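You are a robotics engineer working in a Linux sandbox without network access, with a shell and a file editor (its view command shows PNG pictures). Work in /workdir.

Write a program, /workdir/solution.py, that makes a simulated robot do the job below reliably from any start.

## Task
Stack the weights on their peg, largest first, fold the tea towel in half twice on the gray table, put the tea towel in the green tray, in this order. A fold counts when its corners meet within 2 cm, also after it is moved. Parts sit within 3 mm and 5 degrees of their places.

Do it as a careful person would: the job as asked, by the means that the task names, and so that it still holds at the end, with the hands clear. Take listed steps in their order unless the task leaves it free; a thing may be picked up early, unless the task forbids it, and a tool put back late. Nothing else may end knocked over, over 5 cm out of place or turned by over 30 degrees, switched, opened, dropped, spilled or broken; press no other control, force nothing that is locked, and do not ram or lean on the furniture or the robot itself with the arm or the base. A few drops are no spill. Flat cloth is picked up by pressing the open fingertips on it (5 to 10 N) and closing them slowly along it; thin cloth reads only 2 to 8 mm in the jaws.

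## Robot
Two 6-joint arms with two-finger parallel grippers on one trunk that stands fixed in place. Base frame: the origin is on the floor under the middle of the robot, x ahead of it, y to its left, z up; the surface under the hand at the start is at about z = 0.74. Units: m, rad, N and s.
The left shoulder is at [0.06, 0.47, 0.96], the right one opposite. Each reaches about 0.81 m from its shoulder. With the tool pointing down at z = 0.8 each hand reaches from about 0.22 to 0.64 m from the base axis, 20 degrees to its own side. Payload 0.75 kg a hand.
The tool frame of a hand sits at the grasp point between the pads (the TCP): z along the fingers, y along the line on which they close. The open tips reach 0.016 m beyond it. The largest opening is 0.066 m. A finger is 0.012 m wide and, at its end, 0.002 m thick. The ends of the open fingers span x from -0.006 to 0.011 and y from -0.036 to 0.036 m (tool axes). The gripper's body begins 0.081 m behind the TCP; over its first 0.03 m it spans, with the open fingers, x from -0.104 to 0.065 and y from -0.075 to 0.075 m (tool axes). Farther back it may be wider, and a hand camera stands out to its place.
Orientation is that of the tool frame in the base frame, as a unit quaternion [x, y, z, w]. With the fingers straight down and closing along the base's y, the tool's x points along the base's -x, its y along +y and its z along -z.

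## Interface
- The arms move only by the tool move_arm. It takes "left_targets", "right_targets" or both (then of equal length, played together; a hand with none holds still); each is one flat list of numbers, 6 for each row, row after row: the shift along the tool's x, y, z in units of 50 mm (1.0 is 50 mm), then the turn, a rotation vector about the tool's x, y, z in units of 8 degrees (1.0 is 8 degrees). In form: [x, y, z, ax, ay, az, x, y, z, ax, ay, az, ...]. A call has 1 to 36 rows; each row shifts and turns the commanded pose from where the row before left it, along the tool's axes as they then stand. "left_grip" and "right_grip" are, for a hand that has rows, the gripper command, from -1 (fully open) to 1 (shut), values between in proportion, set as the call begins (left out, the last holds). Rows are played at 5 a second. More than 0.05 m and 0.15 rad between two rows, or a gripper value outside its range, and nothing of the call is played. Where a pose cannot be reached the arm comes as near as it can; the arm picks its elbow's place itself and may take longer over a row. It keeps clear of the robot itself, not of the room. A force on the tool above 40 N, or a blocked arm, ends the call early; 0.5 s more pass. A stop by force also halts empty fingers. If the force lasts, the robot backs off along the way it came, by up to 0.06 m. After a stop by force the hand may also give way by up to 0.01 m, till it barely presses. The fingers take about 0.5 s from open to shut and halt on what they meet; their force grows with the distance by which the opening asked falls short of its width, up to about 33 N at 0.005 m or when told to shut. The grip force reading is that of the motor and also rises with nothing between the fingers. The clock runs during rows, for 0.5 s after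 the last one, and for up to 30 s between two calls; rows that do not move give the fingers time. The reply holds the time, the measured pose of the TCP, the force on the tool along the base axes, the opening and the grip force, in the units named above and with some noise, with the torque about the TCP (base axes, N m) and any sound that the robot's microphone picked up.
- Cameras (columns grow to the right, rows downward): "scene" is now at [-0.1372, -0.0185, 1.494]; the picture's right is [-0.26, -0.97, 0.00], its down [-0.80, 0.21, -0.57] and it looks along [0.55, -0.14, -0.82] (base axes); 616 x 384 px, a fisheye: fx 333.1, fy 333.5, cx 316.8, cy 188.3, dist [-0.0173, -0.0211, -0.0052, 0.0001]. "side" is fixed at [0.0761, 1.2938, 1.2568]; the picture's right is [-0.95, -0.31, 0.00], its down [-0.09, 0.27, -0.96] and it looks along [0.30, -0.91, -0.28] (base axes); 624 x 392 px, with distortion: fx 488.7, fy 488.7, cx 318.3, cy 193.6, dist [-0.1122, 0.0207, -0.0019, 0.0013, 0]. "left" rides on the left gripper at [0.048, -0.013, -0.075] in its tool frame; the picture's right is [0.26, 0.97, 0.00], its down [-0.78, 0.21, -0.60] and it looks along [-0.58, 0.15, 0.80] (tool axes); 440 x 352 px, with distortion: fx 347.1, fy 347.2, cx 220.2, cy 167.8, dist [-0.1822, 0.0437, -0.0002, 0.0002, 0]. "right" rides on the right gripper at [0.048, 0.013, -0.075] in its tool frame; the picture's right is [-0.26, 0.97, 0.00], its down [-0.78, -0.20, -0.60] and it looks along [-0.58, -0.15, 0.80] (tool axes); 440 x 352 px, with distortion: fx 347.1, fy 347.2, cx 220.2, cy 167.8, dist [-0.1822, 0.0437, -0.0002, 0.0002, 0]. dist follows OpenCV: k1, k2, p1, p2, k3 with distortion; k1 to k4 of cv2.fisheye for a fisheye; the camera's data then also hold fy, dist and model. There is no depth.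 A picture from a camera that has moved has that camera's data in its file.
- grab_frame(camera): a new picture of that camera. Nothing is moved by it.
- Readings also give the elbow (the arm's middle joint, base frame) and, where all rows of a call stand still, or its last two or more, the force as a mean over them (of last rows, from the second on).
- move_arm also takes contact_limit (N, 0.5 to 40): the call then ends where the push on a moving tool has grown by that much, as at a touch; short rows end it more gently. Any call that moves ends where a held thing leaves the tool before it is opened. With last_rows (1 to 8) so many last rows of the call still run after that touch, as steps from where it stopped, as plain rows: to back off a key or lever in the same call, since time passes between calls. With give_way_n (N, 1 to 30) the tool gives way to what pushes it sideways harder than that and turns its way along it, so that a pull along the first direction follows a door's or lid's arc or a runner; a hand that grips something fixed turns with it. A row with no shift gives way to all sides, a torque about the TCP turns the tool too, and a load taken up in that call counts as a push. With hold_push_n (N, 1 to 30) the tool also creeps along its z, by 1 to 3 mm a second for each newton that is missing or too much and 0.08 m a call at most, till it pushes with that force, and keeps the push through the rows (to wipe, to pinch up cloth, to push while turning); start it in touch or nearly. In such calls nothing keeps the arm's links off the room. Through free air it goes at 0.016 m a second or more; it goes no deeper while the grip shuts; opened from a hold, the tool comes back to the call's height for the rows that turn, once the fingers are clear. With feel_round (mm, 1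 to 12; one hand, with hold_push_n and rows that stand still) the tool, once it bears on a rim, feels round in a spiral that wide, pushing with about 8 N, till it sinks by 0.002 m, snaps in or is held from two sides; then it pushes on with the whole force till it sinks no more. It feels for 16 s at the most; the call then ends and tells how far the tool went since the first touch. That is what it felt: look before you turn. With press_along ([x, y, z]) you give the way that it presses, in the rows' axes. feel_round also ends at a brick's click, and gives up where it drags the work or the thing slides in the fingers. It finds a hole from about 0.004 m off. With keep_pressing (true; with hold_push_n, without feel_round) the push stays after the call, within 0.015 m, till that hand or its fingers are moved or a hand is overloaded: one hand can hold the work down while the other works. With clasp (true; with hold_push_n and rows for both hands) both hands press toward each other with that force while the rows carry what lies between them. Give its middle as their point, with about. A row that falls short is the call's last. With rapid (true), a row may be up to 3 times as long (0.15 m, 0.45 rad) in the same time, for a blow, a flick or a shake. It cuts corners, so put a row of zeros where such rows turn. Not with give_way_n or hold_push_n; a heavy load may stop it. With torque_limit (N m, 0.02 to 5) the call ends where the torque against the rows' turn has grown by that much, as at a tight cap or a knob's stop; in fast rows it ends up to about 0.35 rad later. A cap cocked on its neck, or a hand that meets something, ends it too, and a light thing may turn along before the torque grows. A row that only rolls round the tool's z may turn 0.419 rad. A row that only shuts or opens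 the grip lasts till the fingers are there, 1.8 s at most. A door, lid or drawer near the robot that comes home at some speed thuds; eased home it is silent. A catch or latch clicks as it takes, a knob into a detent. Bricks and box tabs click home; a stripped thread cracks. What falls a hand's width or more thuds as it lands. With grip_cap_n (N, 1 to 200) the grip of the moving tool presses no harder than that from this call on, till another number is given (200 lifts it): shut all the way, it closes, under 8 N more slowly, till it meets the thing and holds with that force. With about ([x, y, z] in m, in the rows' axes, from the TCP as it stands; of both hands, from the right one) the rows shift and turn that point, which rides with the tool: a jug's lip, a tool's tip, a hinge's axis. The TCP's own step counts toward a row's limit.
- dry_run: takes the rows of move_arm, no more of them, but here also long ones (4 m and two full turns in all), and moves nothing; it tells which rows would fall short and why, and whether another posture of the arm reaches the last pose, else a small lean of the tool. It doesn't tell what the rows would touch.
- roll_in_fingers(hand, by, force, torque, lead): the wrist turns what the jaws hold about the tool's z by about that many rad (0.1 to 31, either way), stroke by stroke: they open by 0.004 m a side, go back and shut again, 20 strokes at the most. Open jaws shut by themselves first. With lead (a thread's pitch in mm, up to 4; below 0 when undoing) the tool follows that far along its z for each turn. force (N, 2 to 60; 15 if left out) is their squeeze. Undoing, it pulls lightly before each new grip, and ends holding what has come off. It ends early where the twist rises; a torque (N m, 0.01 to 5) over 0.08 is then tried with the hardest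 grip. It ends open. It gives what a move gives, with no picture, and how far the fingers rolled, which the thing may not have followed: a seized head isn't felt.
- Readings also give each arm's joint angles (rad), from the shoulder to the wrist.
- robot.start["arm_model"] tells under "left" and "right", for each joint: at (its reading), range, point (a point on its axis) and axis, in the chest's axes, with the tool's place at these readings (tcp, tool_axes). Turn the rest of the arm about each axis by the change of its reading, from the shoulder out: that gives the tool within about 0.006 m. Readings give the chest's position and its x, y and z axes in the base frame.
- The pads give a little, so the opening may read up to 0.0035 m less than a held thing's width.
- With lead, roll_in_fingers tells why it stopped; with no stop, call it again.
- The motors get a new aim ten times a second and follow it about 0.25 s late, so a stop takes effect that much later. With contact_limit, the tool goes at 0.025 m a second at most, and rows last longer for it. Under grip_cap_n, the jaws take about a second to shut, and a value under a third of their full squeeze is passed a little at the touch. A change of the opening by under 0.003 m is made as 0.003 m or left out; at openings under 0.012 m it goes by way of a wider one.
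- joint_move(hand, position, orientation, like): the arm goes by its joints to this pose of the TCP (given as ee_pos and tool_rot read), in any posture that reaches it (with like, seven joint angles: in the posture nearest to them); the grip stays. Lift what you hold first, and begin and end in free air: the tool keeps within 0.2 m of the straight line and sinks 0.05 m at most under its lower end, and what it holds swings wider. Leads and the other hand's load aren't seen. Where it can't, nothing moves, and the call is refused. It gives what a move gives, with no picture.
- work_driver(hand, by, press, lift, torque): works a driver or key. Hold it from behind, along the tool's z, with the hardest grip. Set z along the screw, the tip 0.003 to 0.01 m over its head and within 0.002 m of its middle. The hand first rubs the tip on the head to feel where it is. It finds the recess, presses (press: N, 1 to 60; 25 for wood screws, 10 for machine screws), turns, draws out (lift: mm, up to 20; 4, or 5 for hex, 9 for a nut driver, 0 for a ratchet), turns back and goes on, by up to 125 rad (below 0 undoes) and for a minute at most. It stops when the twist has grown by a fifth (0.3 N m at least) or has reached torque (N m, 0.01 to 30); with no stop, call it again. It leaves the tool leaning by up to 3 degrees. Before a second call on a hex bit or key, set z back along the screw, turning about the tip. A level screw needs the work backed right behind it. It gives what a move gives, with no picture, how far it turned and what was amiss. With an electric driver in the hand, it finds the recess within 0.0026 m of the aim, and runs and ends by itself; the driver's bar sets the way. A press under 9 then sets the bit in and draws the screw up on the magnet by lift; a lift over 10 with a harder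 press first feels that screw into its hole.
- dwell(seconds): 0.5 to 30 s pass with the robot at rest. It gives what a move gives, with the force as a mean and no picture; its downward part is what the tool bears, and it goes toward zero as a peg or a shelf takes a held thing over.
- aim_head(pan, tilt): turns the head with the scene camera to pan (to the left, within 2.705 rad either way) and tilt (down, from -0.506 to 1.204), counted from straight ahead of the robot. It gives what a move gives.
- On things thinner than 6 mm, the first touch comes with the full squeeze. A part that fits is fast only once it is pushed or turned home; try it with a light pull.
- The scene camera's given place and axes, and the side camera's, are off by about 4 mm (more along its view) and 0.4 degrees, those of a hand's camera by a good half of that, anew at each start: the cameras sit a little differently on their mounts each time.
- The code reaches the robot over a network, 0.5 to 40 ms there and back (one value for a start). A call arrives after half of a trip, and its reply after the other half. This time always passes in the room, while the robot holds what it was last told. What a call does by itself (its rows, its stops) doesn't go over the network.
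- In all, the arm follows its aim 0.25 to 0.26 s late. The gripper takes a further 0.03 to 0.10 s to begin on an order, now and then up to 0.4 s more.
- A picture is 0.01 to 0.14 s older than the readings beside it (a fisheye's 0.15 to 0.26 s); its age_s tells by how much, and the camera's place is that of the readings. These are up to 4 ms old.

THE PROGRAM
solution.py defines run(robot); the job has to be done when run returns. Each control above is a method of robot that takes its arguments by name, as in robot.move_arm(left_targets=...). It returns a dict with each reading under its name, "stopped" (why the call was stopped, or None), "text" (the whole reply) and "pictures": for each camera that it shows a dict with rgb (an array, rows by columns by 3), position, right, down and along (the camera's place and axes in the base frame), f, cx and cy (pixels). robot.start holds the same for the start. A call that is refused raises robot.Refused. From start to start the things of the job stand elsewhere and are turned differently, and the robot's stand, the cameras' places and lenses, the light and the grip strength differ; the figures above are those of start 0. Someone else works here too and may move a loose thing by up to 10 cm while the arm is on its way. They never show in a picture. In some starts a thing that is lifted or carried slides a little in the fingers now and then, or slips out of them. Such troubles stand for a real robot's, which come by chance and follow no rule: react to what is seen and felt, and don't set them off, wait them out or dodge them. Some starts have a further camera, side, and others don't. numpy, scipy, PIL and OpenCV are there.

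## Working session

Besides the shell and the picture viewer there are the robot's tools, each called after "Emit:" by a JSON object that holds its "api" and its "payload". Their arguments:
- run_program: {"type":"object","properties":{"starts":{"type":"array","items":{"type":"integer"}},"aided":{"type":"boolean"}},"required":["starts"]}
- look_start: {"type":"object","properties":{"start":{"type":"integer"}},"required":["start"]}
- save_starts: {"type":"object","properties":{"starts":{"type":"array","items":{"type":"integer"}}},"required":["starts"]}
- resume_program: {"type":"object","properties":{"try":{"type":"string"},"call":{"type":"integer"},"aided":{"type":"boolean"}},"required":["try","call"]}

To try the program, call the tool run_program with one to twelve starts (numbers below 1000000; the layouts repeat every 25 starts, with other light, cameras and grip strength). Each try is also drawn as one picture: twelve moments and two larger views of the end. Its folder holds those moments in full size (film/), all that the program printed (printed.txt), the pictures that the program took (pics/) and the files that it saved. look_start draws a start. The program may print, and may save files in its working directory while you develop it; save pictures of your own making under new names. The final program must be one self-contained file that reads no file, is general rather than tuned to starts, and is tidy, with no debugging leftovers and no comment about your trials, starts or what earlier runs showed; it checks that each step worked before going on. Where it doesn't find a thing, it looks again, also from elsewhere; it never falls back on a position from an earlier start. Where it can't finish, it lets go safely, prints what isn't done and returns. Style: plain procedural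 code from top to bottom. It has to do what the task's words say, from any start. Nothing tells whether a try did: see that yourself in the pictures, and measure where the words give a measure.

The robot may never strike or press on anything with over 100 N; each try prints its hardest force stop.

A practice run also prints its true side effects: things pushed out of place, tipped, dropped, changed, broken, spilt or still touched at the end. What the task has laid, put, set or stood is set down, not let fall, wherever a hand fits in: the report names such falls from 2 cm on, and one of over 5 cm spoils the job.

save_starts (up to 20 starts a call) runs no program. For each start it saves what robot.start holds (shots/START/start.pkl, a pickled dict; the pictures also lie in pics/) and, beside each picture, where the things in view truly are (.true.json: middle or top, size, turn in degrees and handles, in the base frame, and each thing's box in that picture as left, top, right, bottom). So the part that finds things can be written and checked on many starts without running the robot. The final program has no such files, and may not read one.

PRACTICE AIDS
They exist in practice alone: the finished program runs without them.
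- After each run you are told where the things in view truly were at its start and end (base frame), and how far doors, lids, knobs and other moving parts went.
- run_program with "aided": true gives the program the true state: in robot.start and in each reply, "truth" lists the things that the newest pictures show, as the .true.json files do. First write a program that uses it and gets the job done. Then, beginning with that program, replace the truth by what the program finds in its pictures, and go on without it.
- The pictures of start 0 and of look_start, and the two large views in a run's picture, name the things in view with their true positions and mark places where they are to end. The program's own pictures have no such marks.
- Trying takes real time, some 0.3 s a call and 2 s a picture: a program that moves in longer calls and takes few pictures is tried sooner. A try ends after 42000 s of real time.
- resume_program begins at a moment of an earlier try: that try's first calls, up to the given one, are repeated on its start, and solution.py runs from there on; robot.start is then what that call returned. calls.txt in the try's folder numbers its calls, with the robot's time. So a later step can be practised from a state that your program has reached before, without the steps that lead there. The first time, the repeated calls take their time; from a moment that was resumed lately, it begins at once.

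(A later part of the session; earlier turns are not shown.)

View /workdir/view/a.png

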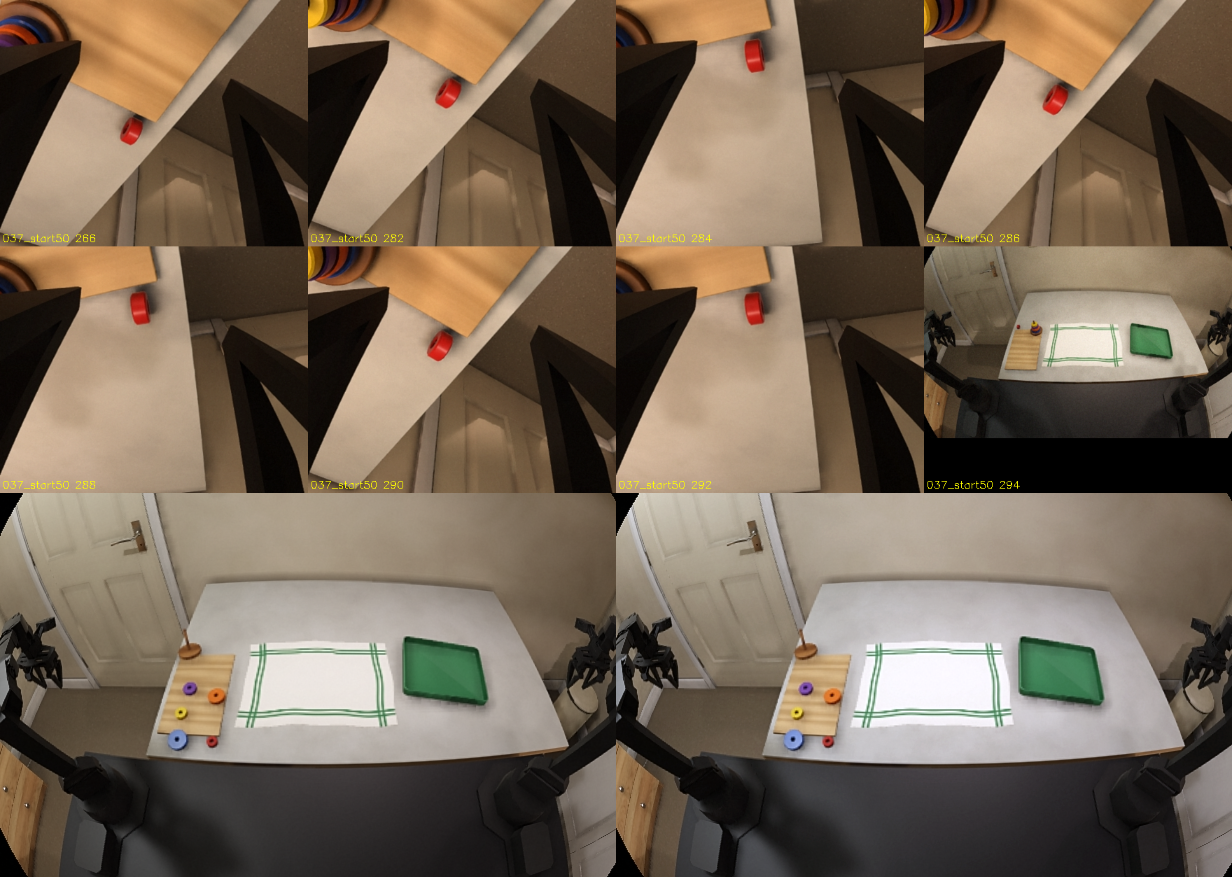

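```bash
cd /workdir && wc -l src/* && cat src/10_head.py src/20_geom.py
```

```text
   41 src/10_head.py
  212 src/20_geom.py
  154 src/30_motion.py
  125 src/35_scene.py
   27 src/36_stripes.py
  215 src/40_calib.py
  133 src/45_solids.py
  310 src/50_weights.py
  372 src/60_towel.py
   27 src/70_main.py
 1616 total
"""Stack the ring weights on their peg, fold the tea towel twice and lay it in the green tray."""
import cv2
import numpy as np
from scipy.linalg import block_diag
from scipy.optimize import least_squares
from scipy.spatial.transform import Rotation

AHEAD, LEFT, UP = np.eye(3)
TABLE_Z = 0.74

JOINTS = [0, 1, 3, 4, 5, 6]
REACH = 0.585
OPENING = 0.066
FINGERTIPS = np.array([0.003, 0.0, 0.016])
FINGER_CORNER = np.array([0.009, 0.033, 0.016])
HAND_OUTLINE = np.array([[-0.104, 0.0, -0.1], [0.065, 0.0, -0.1], [0.0, -0.075, -0.1], [0.0, 0.075, -0.1]])
TRUNK_FRONT = 0.178
HEAD_TILT = 0.88

WEIGHTS = ["blue", "orange", "purple", "yellow", "red"]
RADIUS = dict(blue=0.029, orange=0.0255, purple=0.022, yellow=0.0185, red=0.015, stand=0.04)
HUE = dict(blue=(222, 15), orange=(24, 8), purple=(264, 17), yellow=(52, 9), red=(2, 12), stand=(26, 8), board=(34, 14))
THICKNESS, BORE = 0.014, 0.006
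BASE_HEIGHT, PEG_TOP, PEG_RADIUS = 0.012, 0.092, 0.005
WEIGHT_HOLD = np.array([0.003, 0.0, 0.0113])
SAFE_HEIGHT = 0.14
BOARD_HALF = np.array([0.15, 0.095])
BOARD_HEIGHT = 0.009

TOWEL_LENGTH, TOWEL_WIDTH = 0.443, 0.316
STRIPE = 0.0067
STRIPE_INSET, CROSSING_SPAN = 0.043, 0.2365
PINCH_INSET = 0.016
END_HOLD, END_DEPTH, END_LEAN = 0.07, 0.023, -0.2
TRAY_HALF = np.array([0.135, 0.115])
TRAY_HEIGHT = 0.03
CREASE_PLACE = 0.074


class Trouble(Exception):
    """A step of the job could not be done."""
# ---------------------------------------------------------------- geometry

def unit(v):
    v = np.asarray(v, float)
    return v / (np.linalg.norm(v, axis=-1, keepdims=True) + 1e-12)


def turn(vector):
    return cv2.Rodrigues(np.asarray(vector, float))[0]


def turn_vector(matrix):
    return Rotation.from_matrix(matrix).as_rotvec()


def swing(a, b):
    """The smallest turn that takes one direction to another."""
    return turn(unit(np.cross(a, b)) * np.arccos(np.clip(unit(a) @ unit(b), -1, 1)))


def frame(position, rotation=np.eye(3)):
    pose = np.eye(4)
    pose[:3, :3], pose[:3, 3] = rotation, position
    return pose


def carry(pose, points):
    return np.asarray(points) @ pose[:3, :3].T + pose[:3, 3]


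def shifted(pose, by):
    return frame(pose[:3, 3] + by, pose[:3, :3])


def between(a, b, part):
    turned = turn(part * turn_vector(b[:3, :3] @ a[:3, :3].T)) @ a[:3, :3]
    return frame(a[:3, 3] + part * (b[:3, 3] - a[:3, 3]), turned)


def heading(angle):
    return np.array([np.cos(angle), np.sin(angle), 0.0])


def bearing(vector):
    return np.arctan2(vector[1], vector[0])


def on_table(point, height=0.0):
    return np.array([point[0], point[1], TABLE_Z + height])


def pointing(along, closing):
    """Tool axes with the fingers along one direction, closing as nearly as can be along another."""
    along = unit(along)
    closing = unit(closing - along * (closing @ along))
    return np.c_[np.cross(closing, along), closing, along]


def attitude(yaw, lean=0.0, toward=None):
    """Tool axes with the hand camera facing `yaw` and the fingers leaning from straight down `toward` a bearing."""
    pivot = np.cross(heading(yaw if toward is None else toward), UP)
    return turn(lean * pivot) @ turn(yaw * UP) @ np.diag([-1.0, 1.0, -1.0])


# ---------------------------------------------------------------- cameras

def reported_pose(picture):
    axes = np.array([picture["right"], picture["down"], picture["along"]]).T
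    return frame(picture["position"], Rotation.from_matrix(axes).as_matrix())


def project(picture, points, pose=None):
    """Pixels of base-frame points; what the lens cannot see lands far outside the picture."""
    pose = picture["pose"] if pose is None else pose
    local = (np.asarray(points) - pose[:3, 3]) @ pose[:3, :3]
    depth = np.maximum(local[..., 2], 1e-4)
    x, y, k = local[..., 0] / depth, local[..., 1] / depth, picture["dist"]
    r2 = x * x + y * y + 1e-12
    if picture["model"] == "fisheye":
        t = np.arctan(np.sqrt(r2))
        gain = t * np.polyval([k[3], k[2], k[1], k[0], 1.0], t * t) / np.sqrt(r2)
        u, v = x * gain, y * gain
    else:
        x, y, r2 = np.clip(x, -3, 3), np.clip(y, -3, 3), np.minimum(r2, 2.0)
        gain = 1 + r2 * (k[0] + r2 * (k[1] + r2 * k[4]))
        u = x * gain + 2 * k[2] * x * y + k[3] * (r2 + 2 * x * x)
        v = y * gain + k[2] * (r2 + 2 * y * y) + 2 * k[3] * x * y
    return np.stack([u * picture["f"] + picture["cx"], v * picture["fy"] + picture["cy"]], -1)


def rays(picture, pixels, pose=None):
    pose = picture["pose"] if pose is None else pose
    lens = np.array([[picture["f"], 0, picture["cx"]], [0, picture["fy"], picture["cy"]], [0, 0, 1.0]])
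    pixels, k = np.asarray(pixels, float).reshape(-1, 1, 2), np.asarray(picture["dist"], float)
    if picture["model"] == "fisheye":
        flat = cv2.fisheye.undistortPoints(pixels, lens, k)
    else:
        flat = cv2.undistortPointsIter(pixels, lens, k, None, None, (cv2.TERM_CRITERIA_COUNT, 20, 0))
    return unit(np.c_[flat.reshape(-1, 2), np.ones(len(flat))]) @ pose[:3, :3].T


def on_level(picture, pixels, z, pose=None):
    """Where the rays of these pixels meet the level plane at height z."""
    pose = picture["pose"] if pose is None else pose
    way = rays(picture, pixels, pose)
    return pose[:3, 3] + way * ((z - pose[2, 3]) / np.minimum(way[:, 2], -1e-3))[:, None]


def sample(image, pixels, outside=0):
    pixels = np.asarray(pixels, np.float32)
    return cv2.remap(image, pixels[..., 0], pixels[..., 1], cv2.INTER_LINEAR, borderValue=(outside,) * 4)


# ---------------------------------------------------------------- arm kinematics

def make_arm(robot, hand):
    start, model = robot.start, robot.start["arm_model"][hand]
    chest = frame(start["chest position"], Rotation.from_matrix(np.array(start["chest axes"]).T).as_matrix())
    tool = chest @ frame(model["tcp"], Rotation.from_matrix(np.array(model["tool_axes"]).T).as_matrix())
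    at = np.array(model["at"])[JOINTS]
    arm = dict(hand=hand, at=at, q=at.copy(), range=np.array(model["range"])[JOINTS], tool=tool,
               axes=unit(np.array(model["axis"])[JOINTS]) @ chest[:3, :3].T,
               points=carry(chest, np.array(model["point"])[JOINTS]),
               given_mount=np.linalg.inv(tool) @ reported_pose(start["pictures"][hand]),
               errors=np.zeros(14), way=np.zeros(6), trim=np.zeros(6), aim=tool)
    arm["range"][2, 0] = 0.3
    arm["range"][5] *= 0.99
    arm["shoulder"], arm["wrist"] = arm["points"][1], np.linalg.norm(tool[:3, 3] - arm["points"][4])
    take_reading(arm, start)
    return arm


def forward(arm, q):
    """Tool pose and Jacobian at these joint angles."""
    rotation, shift, axes, points = np.eye(3), np.zeros(3), [], []
    for axis, point, angle in zip(arm["axes"], arm["points"], q - arm["at"]):
        axes.append(rotation @ axis)
        points.append(rotation @ point + shift)
        rotation = rotation @ turn(axis * angle)
        shift = points[-1] - rotation @ point
    pose = frame(shift, rotation) @ arm["tool"]
    return pose, np.vstack([np.cross(axes, pose[:3, 3] - points).T, np.transpose(axes)])


def inverse(arm, pose, q):
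    """Joint angles near q that bring the tool to the pose, or as near as they can."""
    for _ in range(25):
        now, jacobian = forward(arm, q)
        miss = np.r_[pose[:3, 3] - now[:3, 3], turn_vector(pose[:3, :3] @ now[:3, :3].T)]
        if np.abs(miss).max() < 2e-5:
            break
        step = np.linalg.solve(jacobian.T @ jacobian + 1e-6 * np.eye(6), jacobian.T @ miss)
        q = q + step * min(1.0, 0.4 / np.abs(step).max())
        q[:5] = np.clip(q[:5], *arm["range"][:5].T)
    return q


def joint_errors(q, errors):
    """True minus read joint angles: fixed offsets, and the sag of shoulder and elbow as the arm reaches out."""
    forearm = np.sin(q[1] + q[2])
    return errors[:6] + np.array([0, errors[12] * (np.sin(q[1]) + forearm - 1.3), errors[13] * (forearm - 1), 0, 0, 0])


def true_pose(arm, q, errors=None):
    return forward(arm, q + joint_errors(q, arm["errors"] if errors is None else errors))[0]


def camera_mount(arm, errors):
    given = arm["given_mount"]
    return frame(given[:3, 3] + errors[6:9], turn(errors[9:12]) @ given[:3, :3])


def take_reading(arm, reply):
    hand = arm["hand"]
    arm["read"] = frame(reply[hand + "_ee_pos"], Rotation.from_quat(reply[hand + "_tool_rot"]).as_matrix())
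    arm["q"] = inverse(arm, arm["read"], np.array(reply[hand + "_joint angles"])[JOINTS])
    arm["pose"] = true_pose(arm, arm["q"])
    arm["width"], arm["squeeze"] = reply[hand + "_width"], reply[hand + "_grasp_force"]
    arm["force"] = np.array(reply[hand + "_ft_force"])


def overreach(arm, pose):
    """How far the wrist would be beyond its comfortable range; negative within it."""
    out = pose[:3, 3] - arm["wrist"] * pose[:3, 2] - arm["shoulder"]
    return np.linalg.norm(out) + 0.3 * max(0.0, -out[2] - 0.02) - REACH


def drawn_in(arm, pose, margin=0.01):
    """The pose, shifted toward the shoulder as far as reaching it needs."""
    for _ in range(3):
        inward = -heading(bearing(pose[:3, 3] - arm["wrist"] * pose[:3, 2] - arm["shoulder"]))
        pose = shifted(pose, max(0.0, overreach(arm, pose) + margin) * inward)
    return pose


def fingertips(arm):
    return carry(arm["pose"], FINGERTIPS)


def tips_at(point, axes):
    return frame(point - axes @ FINGERTIPS, axes)


def leaned_out(arm, point, axes, pivot=None, margin=0.004):
    """The pose with the fingertips at a point, leaning outward about the pivot as far as reaching it needs."""
    outward = unit(np.cross(point - arm["shoulder"], UP))
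    pivot = outward if pivot is None else pivot * np.sign(pivot @ outward)
    for lean in np.arange(0, 1.0, 0.02):
        pose = tips_at(point, turn(pivot * lean) @ axes)
        if overreach(arm, pose) < -margin:
            break
    return pose
```

```bash
cd /workdir && cat src/45_solids.py
```

```text
# ---------------------------------------------------------------- seeing the weights and their stand

def circles(*profile, count=48):
    """Points on circles round the z axis, given as (radius, height)."""
    ways = np.array([heading(angle) for angle in np.linspace(0, 2 * np.pi, count, endpoint=False)])
    return np.vstack([radius * ways + height * UP for radius, height in profile])


def parts_of(kind):
    """The convex parts whose outlines show: of a weight about its middle, of the stand about its foot."""
    rim, top = RADIUS[kind] - 0.0004, THICKNESS / 2 - 0.0004
    if kind == "stand":
        top = BASE_HEIGHT - 0.0004
        return [circles((rim, 0.0004), (rim, top)), circles((rim, top)), peg_above(top)]
    return [circles((rim, -top), (rim, top)), circles((rim, top)), circles((BORE, top))]


def peg_above(height):
    return circles((PEG_RADIUS, height), (PEG_RADIUS, PEG_TOP - 0.005), (0.0025, PEG_TOP))


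def add_colours(picture, white):
    rgb = cv2.GaussianBlur(picture["rgb"].astype(np.float32) / np.float32(white), (0, 0), 0.7)
    picture["lab"] = cv2.cvtColor(np.clip(0.7 * rgb, 0, 1), cv2.COLOR_RGB2Lab) * np.float32([0.7, 1, 1])
    picture["hue"] = cv2.cvtColor(rgb, cv2.COLOR_RGB2HSV)[..., 0]
    picture["free"] = (~finger_mask(picture)).astype(np.float32)
    picture["vivid"] = np.clip(np.ptp(rgb, axis=2) / (rgb.max(2) + 0.2) / 0.08 - 1, 0, 1) * picture["free"]
    return picture


def likeness(picture, kind):
    hue, spread = HUE[kind]
    return np.exp(-(((picture["hue"] - hue + 180) % 360 - 180) / spread) ** 2) * picture["vivid"]


def spot(picture, kind, level, low=(0.15, -0.3), high=(0.85, 0.65)):
    """Likely places, the best first, of a disc of this kind's colour and size with its middle at about this level."""
    like, radius = likeness(picture, kind), RADIUS[kind]
    grid = table_grid(low, high, 0.002, level)
    share = cv2.blur(sample(like, project(picture, grid)), (int(radius / 0.0013),) * 2)
    places = grid[share > max(0.25, np.percentile(share, 80))][:, None]
    if not len(places):
        return []
    ways = circles((1.0, 0.0), count=20)
    rim = places + 0.005 * np.sign(((places - picture["pose"][:3, 3]) * ways).sum(2))[..., None] * UP
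    inner, outer = (project(picture, rim + (radius + step) * ways) for step in (-0.004, 0.005))
    contrast = np.linalg.norm(sample(picture["lab"], inner) - sample(picture["lab"], outer), axis=2)
    scores = (sample(like, inner) * np.tanh(contrast / 16) * sample(picture["free"], outer)).mean(1)
    found = []
    while scores.max() > 0.2 and len(found) < 2:
        found.append(places[scores.argmax(), 0])
        picture.setdefault('scores', []).append(round(float(scores.max()), 2))  #D
        scores[np.linalg.norm(places[:, 0] - found[-1], axis=1) < 1.5 * radius] = 0
    return found


def outline(picture, part, pose):
    """Evenly spaced points of a convex part that lie on its outline in the picture, and the outline's normals."""
    pixels = project(picture, carry(pose, part)).astype(np.float32)
    hull = cv2.convexHull(pixels, returnPoints=False).ravel()
    hull = np.r_[hull, hull[0]]
    run = np.r_[0, np.cumsum(np.linalg.norm(np.diff(pixels[hull], axis=0), axis=1))]
    marks = np.linspace(0, run[-1], int(np.clip(run[-1] / 3, 12, 150)), endpoint=False)
    points = np.stack([np.interp(marks, run, column) for column in part[hull].T], 1)
    along = unit(np.gradient(project(picture, carry(pose, points)), axis=0))
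    return points, along[:, ::-1] * [1, -1]


def edges_near(picture, pixels, normals, window):
    """How far along each normal the nearest clear edge lies, and whether there is one."""
    steps = np.arange(-window - 1, window + 1.1, 0.5)
    lines, aside = pixels[:, None] + steps[:, None] * normals[:, None], (normals[:, ::-1] * [1, -1])[:, None]
    shades = sum(sample(picture["lab"], lines + k * aside) for k in (-1, 0, 1)) / 3
    slope = np.linalg.norm(shades[:, 2:] - shades[:, :-2], axis=2)
    before, here, after, steps = slope[:, :-2], slope[:, 1:-1], slope[:, 2:], steps[2:-2]
    free = sample(picture["free"], lines) > 0.99
    peaks = (here > before) & (here >= after) & free[:, :-4] & free[:, 4:]
    merit = peaks * np.sqrt(here) * np.exp(-0.5 * (steps / window) ** 2)
    best = np.arange(len(pixels)), merit.argmax(1)
    bend = np.minimum(before[best] - 2 * here[best] + after[best], -1e-6)
    return steps[best[1]] + 0.25 * (before[best] - after[best]) / bend, peaks[best] & (here[best] > 1.0)


def fit_solid(pictures, parts, pose, slack, windows):
    """Fit a round thing's outlines to the pictures' edges. `slack` is the doubt in its place and in its tilt about two axes.

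    All pictures but the last may be off by a pixel or so. Returns the pose and, for each part, the share of its
    visible outline that lies on an edge."""
    slack = np.r_[slack, np.ones(2 * len(pictures) - 2), 0.01, 0.01]
    start, change = pose, np.zeros(len(slack))

    def posed(change):
        return start @ frame(change[:3], turn([*change[3:5], 0.0]))

    for window in windows:
        rows, offsets, shares = [], [], np.zeros((len(parts), 2))
        for picture, own in zip(pictures, np.eye(len(slack))[5:].reshape(len(pictures), 2, -1)):
            for part, share in zip(parts, shares):
                points, normals = outline(picture, part, pose)
                pixels = project(picture, carry(pose, points))
                offset, found = edges_near(picture, pixels + own @ change, normals, window)
                moved = [project(picture, carry(posed(change[:5] + step), points)) for step in 1e-5 * np.eye(5)]
                rows.append(np.c_[((moved - pixels) * normals).sum(2).T / 1e-5, normals @ own[:, 5:]][found])
                offsets.append(offset[found])
                visible = sample(picture["free"], pixels[None]).sum()
                share += (np.abs(offset[found]) < 0.6 * window).sum(), max(visible, 0.4 * len(pixels))
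        rows, offsets, step = np.vstack(rows), np.concatenate(offsets), 0 * change
        for scale in (window, window / 2, window / 3, window / 4):
            weighted = rows.T * 0.1 / (scale ** 2 + (offsets - rows @ step) ** 2)
            step = np.linalg.solve(weighted @ rows + np.diag(1 / slack ** 2), weighted @ offsets - change / slack ** 2)
        change = change + step
        pose = posed(change)
    return pose, shares[:, 0] / shares[:, 1]


def best_fit(pictures, parts, guesses, slack, windows=(10, 7, 5, 3, 2, 2)):
    """The best of the fits that begin at these poses, or None if even that misses much of the outlines."""
    pose, shares = max((fit_solid(pictures, parts, guess, slack, windows) for guess in guesses), key=lambda fit: fit[1].sum())
    print('fit', shares.round(2), (gap(pose, guesses[0])[:3] * 1000).round(1), np.degrees(pose[:2, 2]).round(1))  #D
    pictures[-1]['shares'] = shares  #D
    return pose if min(shares[0], shares.mean()) > 0.55 else None


def tilted(pose, most):
    """The pose, and copies of it tilted to all sides."""
    tilts = np.vstack([np.zeros(3), circles((most / 2, 0.0), count=5), circles((most, 0.0), count=9)])
    return [pose @ frame(np.zeros(3), turn(tilt)) for tilt in tilts]


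def fit_disc(pictures, kind, place):
    """Pose of a weight or of the bare stand that was spotted at a place in the last picture, or None."""
    parts = parts_of(kind)
    return best_fit(pictures, parts, tilted(frame(place - parts[0].mean(0)), 0.007 / RADIUS[kind]), [0.01, 0.01, 0.005, 0.3, 0.3])
```

```bash
cd /workdir && cat src/50_weights.py
```

```text
# ---------------------------------------------------------------- stacking the weights

def close_picture(robot, arm):
    return add_colours(hand_picture(robot, arm), arm["white"])


def rise(robot, arm):
    """Lift the hand clear of the peg, going on if a slipping weight stops it once."""
    lack = TABLE_Z + SAFE_HEIGHT - arm["pose"][2, 3]
    clear = drawn_in(arm, shifted(arm["pose"], lack * UP), 0.0)
    if lack > 0.008 and try_go(robot, arm, clear):
        go(robot, arm, clear)


def survey(robot, arm, head):
    """A picture from the head with the arm out of its way."""
    park(robot, [arm])
    picture = scene_picture(robot, head)
    return add_colours(picture, white_of(picture["rgb"]))


def look_at(robot, arm, kind, place):
    """Pose of a weight or of the bare stand near a place, from two views of the hand camera; or None."""
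    for _ in range(3):
        rise(robot, arm)
        facing, pictures = bearing(place - arm["shoulder"]), []
        for back, yaw in ((0.09, facing + 0.45), (0.05, facing - 0.35)):
            view = frame(on_table(place - back * heading(yaw), SAFE_HEIGHT + 0.005), attitude(yaw))
            go(robot, arm, drawn_in(arm, view), width=OPENING, rest=2)
            pictures.append(close_picture(robot, arm))
        found = spot(pictures[-1], kind, place[2], place - 0.13, place + 0.13)
        if not found:
            break
        pose, moved = fit_disc(pictures, kind, found[0]), np.linalg.norm(found[0] - place) > 0.04
        if pose is not None and not moved:
            wreport(robot, arm, 'seen', kind, pose)  #D
            return pose
        place = found[0]
    return None


def lies_at(robot, arm, kind, place):
    pose = look_at(robot, arm, kind, place)
    return pose is not None and np.linalg.norm(pose[:3, 3] - place) < 0.008


def search(robot, arm, head, kind, place):
    """Look for a thing where it is thought to be, then where the head sees its like, then all over the board."""
    pose = look_at(robot, arm, kind, place)
    if pose is not None:
        return pose
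    around = [np.array([x, y, place[2]]) for x in (0.34, 0.47, 0.6) for y in (0.42, 0.24)]
    for place in spot(survey(robot, arm, head), kind, place[2]) + around:
        pose = look_at(robot, arm, kind, place)
        if pose is not None:
            return pose
    return None


def seat(count):
    """Height over the stand's foot of the middle of the weight that lies on this many others."""
    return BASE_HEIGHT + (count + 0.5) * THICKNESS


def stack_points(stand, count):
    """Points that bound the stand with this many weights on it."""
    weights = [(RADIUS[kind], seat(k) + THICKNESS / 2) for k, kind in enumerate(WEIGHTS[:count])]
    return carry(stand, circles((RADIUS["stand"], BASE_HEIGHT), *weights, *[(0.012, z) for z in (0.04, 0.06, 0.08, PEG_TOP)]))


def strain(arm, pose):
    """How awkward a pose is: too far out, too near the trunk, leaning too much, or with the wrist nearly straight."""
    tangent = np.cross(UP, pose[:3, 3] - arm["shoulder"])
    q = inverse(arm, frame(pose[:3, 3], pointing(pose[:3, 2], tangent)), arm["at"])
    rearmost = carry(pose, HAND_OUTLINE)[:, 0].min()
    return (200 * max(0.0, overreach(arm, pose) + 0.006) + 100 * max(0.0, TRUNK_FRONT - rearmost)
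            + 4 * max(0.0, np.arccos(-pose[2, 2]) - 0.6) + 8 * max(0.0, 0.35 - np.sin(q[4]) * np.cos(q[3])))


def lean_for(arm, stand):
    """How far the fingers have to lean from the peg for the hand to reach over it."""
    tip = carry(stand, (PEG_TOP + 0.02) * UP)
    for lean in np.arange(0.15, 0.8, 0.02):
        pose = tips_at(tip, swing(UP, stand[:3, 2]) @ attitude(bearing(tip - arm["shoulder"]), lean))
        if overreach(arm, pose) < -0.02:
            break
    return lean, pose


def measure_peg(robot, arm, stand, count):
    """The stand's pose from two close views of the free end of its peg, or None."""
    over, pictures = lean_for(arm, stand)[1], []
    for roll in (0.6, -0.6):
        go(robot, arm, over @ frame(np.zeros(3), turn(roll * UP)), speed=0.15, rest=2)
        pictures.append(close_picture(robot, arm))
    guesses = [shifted(stand, by) for by in np.vstack([np.zeros(3), circles((0.004, 0.0), count=4)])]
    return best_fit(pictures, [peg_above(seat(count) - 0.005)], guesses, [0.004, 0.004, 0.003, 0.04, 0.04], (16, 10, 6, 4, 3, 3))


def inspect_stack(robot, arm, head, stand, count):
    """The pose of the stand and the number of weights that sit on it, given what they are thought to be."""
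    for count in [count, *range(count, -1, -1)]:
        kind, height = (WEIGHTS[count - 1], seat(count - 1)) if count else ("stand", 0.0)
        top = search(robot, arm, head, kind, carry(stand, max(height, BASE_HEIGHT / 2) * UP))
        if top is None:
            continue
        if count and np.linalg.norm(top[:3, 3] - carry(stand, height * UP)) < 0.006:
            top[:3, :3] = stand[:3, :3]
        found = measure_peg(robot, arm, top @ frame(-height * UP), count)
        if found is not None and np.linalg.norm(top[:3, 3] - carry(found, height * UP)) < 0.006:
            wreport(robot, arm, 'peg', 'stand', found)  #D
            return found, count
    raise Trouble("the peg stand is not to be found")


def good_place(stand, home, board, towel, weights):
    """A place near the stand's home where it stands firmly on the board, clear of the towel and of the loose weights."""
    places = table_grid(home - 0.04, home + 0.041, 0.002, TABLE_Z + BOARD_HEIGHT).reshape(-1, 3)
    places = places[np.linalg.norm((places - home)[:, :2], axis=1) < 0.041]
    inside = depth_in(board, BOARD_HALF, places)
    cost = 0.2 * np.linalg.norm((places - stand[:3, 3])[:, :2], axis=1)
    cost += 5 * np.maximum(0, 0.014 - inside) + np.maximum(0, 0.024 - inside)
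    if towel is not None:
        aside = (np.abs((places - towel["middle"]) @ towel["axes"].T) - towel["half"]).max(1)
        cost += 0.7 * np.maximum(0, 0.075 - aside)
    for kind, place in weights.items():
        free = np.linalg.norm((places - place)[:, :2], axis=1) - RADIUS[kind] - RADIUS["stand"]
        cost += 10 * np.maximum(0, 0.014 - free)
    return places[cost.argmin()]


def move_stand(robot, arm, stand, place):
    """Take the stand by its peg and set it down upright at a place."""
    over, axis = lean_for(arm, stand)[1], stand[:3, 2]
    go(robot, arm, over, width=0.04)
    go(robot, arm, shifted(over, -0.052 * axis), speed=0.08)
    close_slowly(robot, [arm], [0.02, 0.0])
    if arm["width"] > 0.005:
        held = np.linalg.inv(stand) @ arm["pose"]
        goal = frame(place, swing(axis, UP) @ stand[:3, :3]) @ held
        lifted = shifted(goal, on_table(stand[:3, 3], BOARD_HEIGHT + 0.009) - place)
        wreport(robot, arm, 'grip', 'stand', stand)  #D
        if not try_go(robot, arm, lifted, shifted(goal, 0.009 * UP), speed=0.04, free=False):
            settle(robot, [(arm, shifted(goal, 0.007 * UP))], within=0.002)
            try_go(robot, arm, shifted(goal, -0.002 * UP), speed=0.025, free=False)
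        wreport(robot, arm, 'set', 'stand', arm['pose'] @ np.linalg.inv(held))  #D
    set_jaws(robot, [arm], 0.045, rows=1)
    rise(robot, arm)


def hand_gap(pose, width, points):
    """The least distance of these points from the fingers and the body of the hand."""
    x, y, z = carry(np.linalg.inv(pose), points).T
    back, out = FINGERTIPS[2] - z, np.abs(y) - width / 2
    fingers = np.max([np.abs(x - FINGERTIPS[0]) - 0.008 - 0.3 * back, out - 0.003 - 0.4 * back, -out, -back], axis=0)
    body = np.max([x - 0.07, -0.104 - x, np.abs(y) - 0.075, z + 0.072], axis=0)
    return np.minimum(fingers, body).min()


def grasp_for(arm, kind, weight, lean, opening, obstacles, tried):
    """The axes of a grasp across a weight that is easy on the arm, clear of everything else and unlike those tried."""
    middle, tilt = weight[:3, 3], swing(UP, weight[:3, 2])
    facing, lowest, choices = bearing(middle - arm["shoulder"]), carry(weight, parts_of(kind)[0])[:, 2].min(), []
    for more in (0.0, 0.15, 0.3):
        for yaw in np.arange(-2.55, 2.6, 0.15):
            axes = tilt @ attitude(facing + yaw, lean + more)
            pose = frame(middle - axes @ WEIGHT_HOLD, axes)
            tips = carry(pose, FINGERTIPS)[2] - abs(axes[2, 1]) * opening / 2
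            cost = (0.1 * abs(yaw) + more + strain(arm, pose) + 200 * max(0.0, 0.012 - hand_gap(pose, opening, obstacles))
                    + 150 * max(0.0, lowest + 0.003 - tips) + 0.3 * sum(axes[:, 0] @ other[:, 0] > 0.97 for other in tried))
            choices.append((cost, axes))
    print('grasp', kind, np.argmin([c for c, _ in choices]), round(min(c for c, _ in choices), 2), round(lean, 2))  #D
    return min(choices, key=lambda choice: choice[0])[1]


def holds_weight(arm, kind):
    return abs(arm["width"] - 1.95 * RADIUS[kind] + 0.001) < 0.005


def held_pose(robot, arm, kind, held):
    """The pose in the hand of a weight that was last held like this, or None if it is no longer there."""
    if not holds_weight(arm, kind):
        return None
    picture = close_picture(robot, arm)
    slides = [frame(held[:3, 3] + [x, 0, z], turn(pitch * LEFT) @ held[:3, :3])
              for x, z in ((0, 0), (0.004, 0), (-0.004, 0), (0, 0.004)) for pitch in (0, -0.25, 0.25)]
    pose = best_fit([picture], parts_of(kind), [picture["tool"] @ slide for slide in slides],
                    [0.005, 0.002, 0.003, 0.2, 0.03], (20, 14, 9, 6, 4, 4))
    return None if pose is None else np.linalg.inv(picture["tool"]) @ pose


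def pick_weight(robot, arm, kind, weight, lean, obstacles, tried):
    """Grasp a weight and lift it a little, adding the grasp to those tried. Returns its pose in the hand, or None."""
    opening = min(OPENING, 2 * RADIUS[kind] + 0.016)
    axes, axis = grasp_for(arm, kind, weight, lean, opening, obstacles, tried), weight[:3, 2]
    tried.append(axes)
    ready = frame(weight[:3, 3] - axes @ WEIGHT_HOLD + 0.03 * axis, axes)
    go(robot, arm, frame(on_table(ready[:3, 3], SAFE_HEIGHT), axes), ready, rest=2)
    weight = best_fit([close_picture(robot, arm)], parts_of(kind), [weight], [0.003, 0.003, 0.002, 0.06, 0.06], (14, 10, 7, 5, 3, 3))
    if weight is None:
        return None
    wreport(robot, arm, 'ready', kind, weight)  #D
    grasp = frame(weight[:3, 3] - axes @ WEIGHT_HOLD, axes)
    go(robot, arm, shifted(grasp, 0.018 * axis), speed=0.06, width=opening)
    settle(robot, [(arm, shifted(grasp, 0.018 * axis))])
    if ease_down(robot, arm, grasp) > 0.005:
        return None
    if arm["way"].any():
        settle(robot, [(arm, grasp)], within=0.0015, tries=2)
    wreport(robot, arm, 'at', kind, arm['pose'] @ np.linalg.inv(grasp) @ weight)  #D
    set_jaws(robot, [arm], 0.0, rows=1, grip_cap_n=30)
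    held = np.linalg.inv(arm["pose"]) @ weight
    held = frame(held[:3, 3] * [1, 0, 1], pointing(held[:3, 2] * [1, 0, 1], LEFT))
    if holds_weight(arm, kind) and not try_go(robot, arm, shifted(grasp, 0.015 * UP), speed=0.06, rest=2):
        grasped, held = held, held_pose(robot, arm, kind, held)
        held is None or wreport(robot, arm, 'held', kind, arm['pose'] @ held)  #D
        if held is not None and np.linalg.norm(held[:3, 3] - grasped[:3, 3]) < 0.004 + 0.0006 * len(tried):
            return held
        ease_down(robot, arm, grasp if held is None else frame(weight[:3, 3] - axes @ held[:3, 3], axes))
    set_jaws(robot, [arm], opening, rows=1)
    return None


def thread_weight(robot, arm, kind, held, stand, count):
    """Carry the held weight over the peg and down it to its seat. Returns whether it got there."""
    axis, facing = stand[:3, 2], bearing(stand[:3, 3] - arm["shoulder"])
    touch = PEG_TOP + THICKNESS / 2

    def square(axes):
        return swing(axes @ held[:3, 2], axis) @ axes

    def at(height, axes):
        return frame(carry(stand, height * UP) - axes @ held[:3, 3], axes)

    axes = min((square(attitude(facing + yaw)) for yaw in np.arange(-1.5, 1.6, 0.25)), key=lambda axes:
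               0.3 * axes[:, 0] @ heading(facing) + strain(arm, at(touch, axes)) + strain(arm, at(seat(count), axes)))
    lifted = frame(on_table(arm["pose"][:3, 3], SAFE_HEIGHT), arm["pose"][:3, :3])
    if try_go(robot, arm, lifted, at(touch + 0.025, axes), speed=0.15):
        return False
    for _ in range(5):
        if try_go(robot, arm, at(touch + 0.008, square(axes)), speed=0.05, rest=2):
            return False
        before, held = held, held_pose(robot, arm, kind, held)
        if held is None:
            return False
        if np.linalg.norm(gap(held, before) * [1, 1, 1, 0.03, 0.03, 0.03]) < 0.003:
            settle(robot, [(arm, at(touch + 0.004, square(axes)))], within=0.0006, tries=5)
            wreport(robot, arm, 'over', kind, arm['pose'] @ held, stand)  #D
            if ease_down(robot, arm, at(touch - 0.016, arm["pose"][:3, :3])) < 0.008:
                break
    else:
        return False
    wreport(robot, arm, 'in', kind, arm['pose'] @ held, stand)  #D
    lack = ease_down(robot, arm, at(seat(count), square(axes)))
    wreport(robot, arm, 'seat', kind, arm['pose'] @ held, stand)  #D
    tip = peg_above(min(seat(count + 1) + lack, PEG_TOP - 0.008))
    if best_fit([close_picture(robot, arm)], [tip], [stand], [0.003, 0.003, 0.003, 0.04, 0.04], (16, 10, 6, 4, 4)) is not None:
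        return True
    print('PEG NOT SEEN')  #D
    return ease_down(robot, arm, at(seat(count) - 0.02, square(axes))) > 0.008 or not holds_weight(arm, kind)


def put_back(robot, arm, grasp):
    """Set a weight down again where it was taken from."""
    rise(robot, arm)
    if arm["width"] > 0.01:
        try_go(robot, arm, frame(on_table(grasp[:3, 3], SAFE_HEIGHT), grasp[:3, :3]), shifted(grasp, 0.02 * UP), speed=0.12)
        ease_down(robot, arm, grasp)


def stack_weights(robot, arm, head):
    """Stack all the weights. Returns the pose of their stand."""
    picture = survey(robot, arm, head)
    level = TABLE_Z + BOARD_HEIGHT + 0.005
    anywhere = np.array([0.45, 0.35, level])
    places = {kind: (spot(picture, kind, level) + [anywhere])[0] for kind in RADIUS}
    board, towel = find_board(picture, np.mean(list(places.values()), axis=0)), find_flat_towel(picture)
    stand, count = inspect_stack(robot, arm, head, frame(on_table(places.pop("stand"), BOARD_HEIGHT)), 0)
    home = carry(stand, PEG_TOP / 2 * UP)
    for _ in range(3 if board else 0):
        place = good_place(stand, home, board, towel, places)
        print('place', (place - stand[:3, 3]).round(3), (place - home).round(3))  #D
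        if not 0.01 < np.linalg.norm((place - stand[:3, 3])[:2]) < 0.055:
            break
        move_stand(robot, arm, stand, place)
        stand, count = inspect_stack(robot, arm, head, frame(place), 0)
    tried = {kind: [] for kind in WEIGHTS}
    for _ in range(25):
        kind = WEIGHTS[count]
        weight = search(robot, arm, head, kind, places[kind])
        if weight is None:
            raise Trouble(f"the {kind} weight is not to be found")
        places[kind] = weight[:3, 3]
        obstacles = [stack_points(stand, count)] + [places[other] + parts_of(other)[0] for other in WEIGHTS[count + 1:]]
        if board and weight[2, 3] < TABLE_Z + 0.011:
            obstacles.append(box_points(board, BOARD_HALF, BOARD_HEIGHT + 0.01))
        held = pick_weight(robot, arm, kind, weight, lean_for(arm, stand)[0], np.vstack(obstacles), tried[kind])
        if held is not None:
            grasp = frame(weight[:3, 3] - arm["pose"][:3, :3] @ held[:3, 3], arm["pose"][:3, :3])
            threaded = thread_weight(robot, arm, kind, held, stand, count)
            if not threaded:
                put_back(robot, arm, grasp)
            set_jaws(robot, [arm], min(OPENING, 2 * RADIUS[kind] + 0.016), rows=1)
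            go(robot, arm, shifted(arm["pose"], 0.025 * stand[:3, 2]), speed=0.05)
            if threaded or lies_at(robot, arm, kind, carry(stand, seat(count) * UP)):
                count += 1
        stand, count = inspect_stack(robot, arm, head, stand, count)
        if count == len(WEIGHTS):
            return stand
    raise Trouble("the weights would not go on their peg")
```

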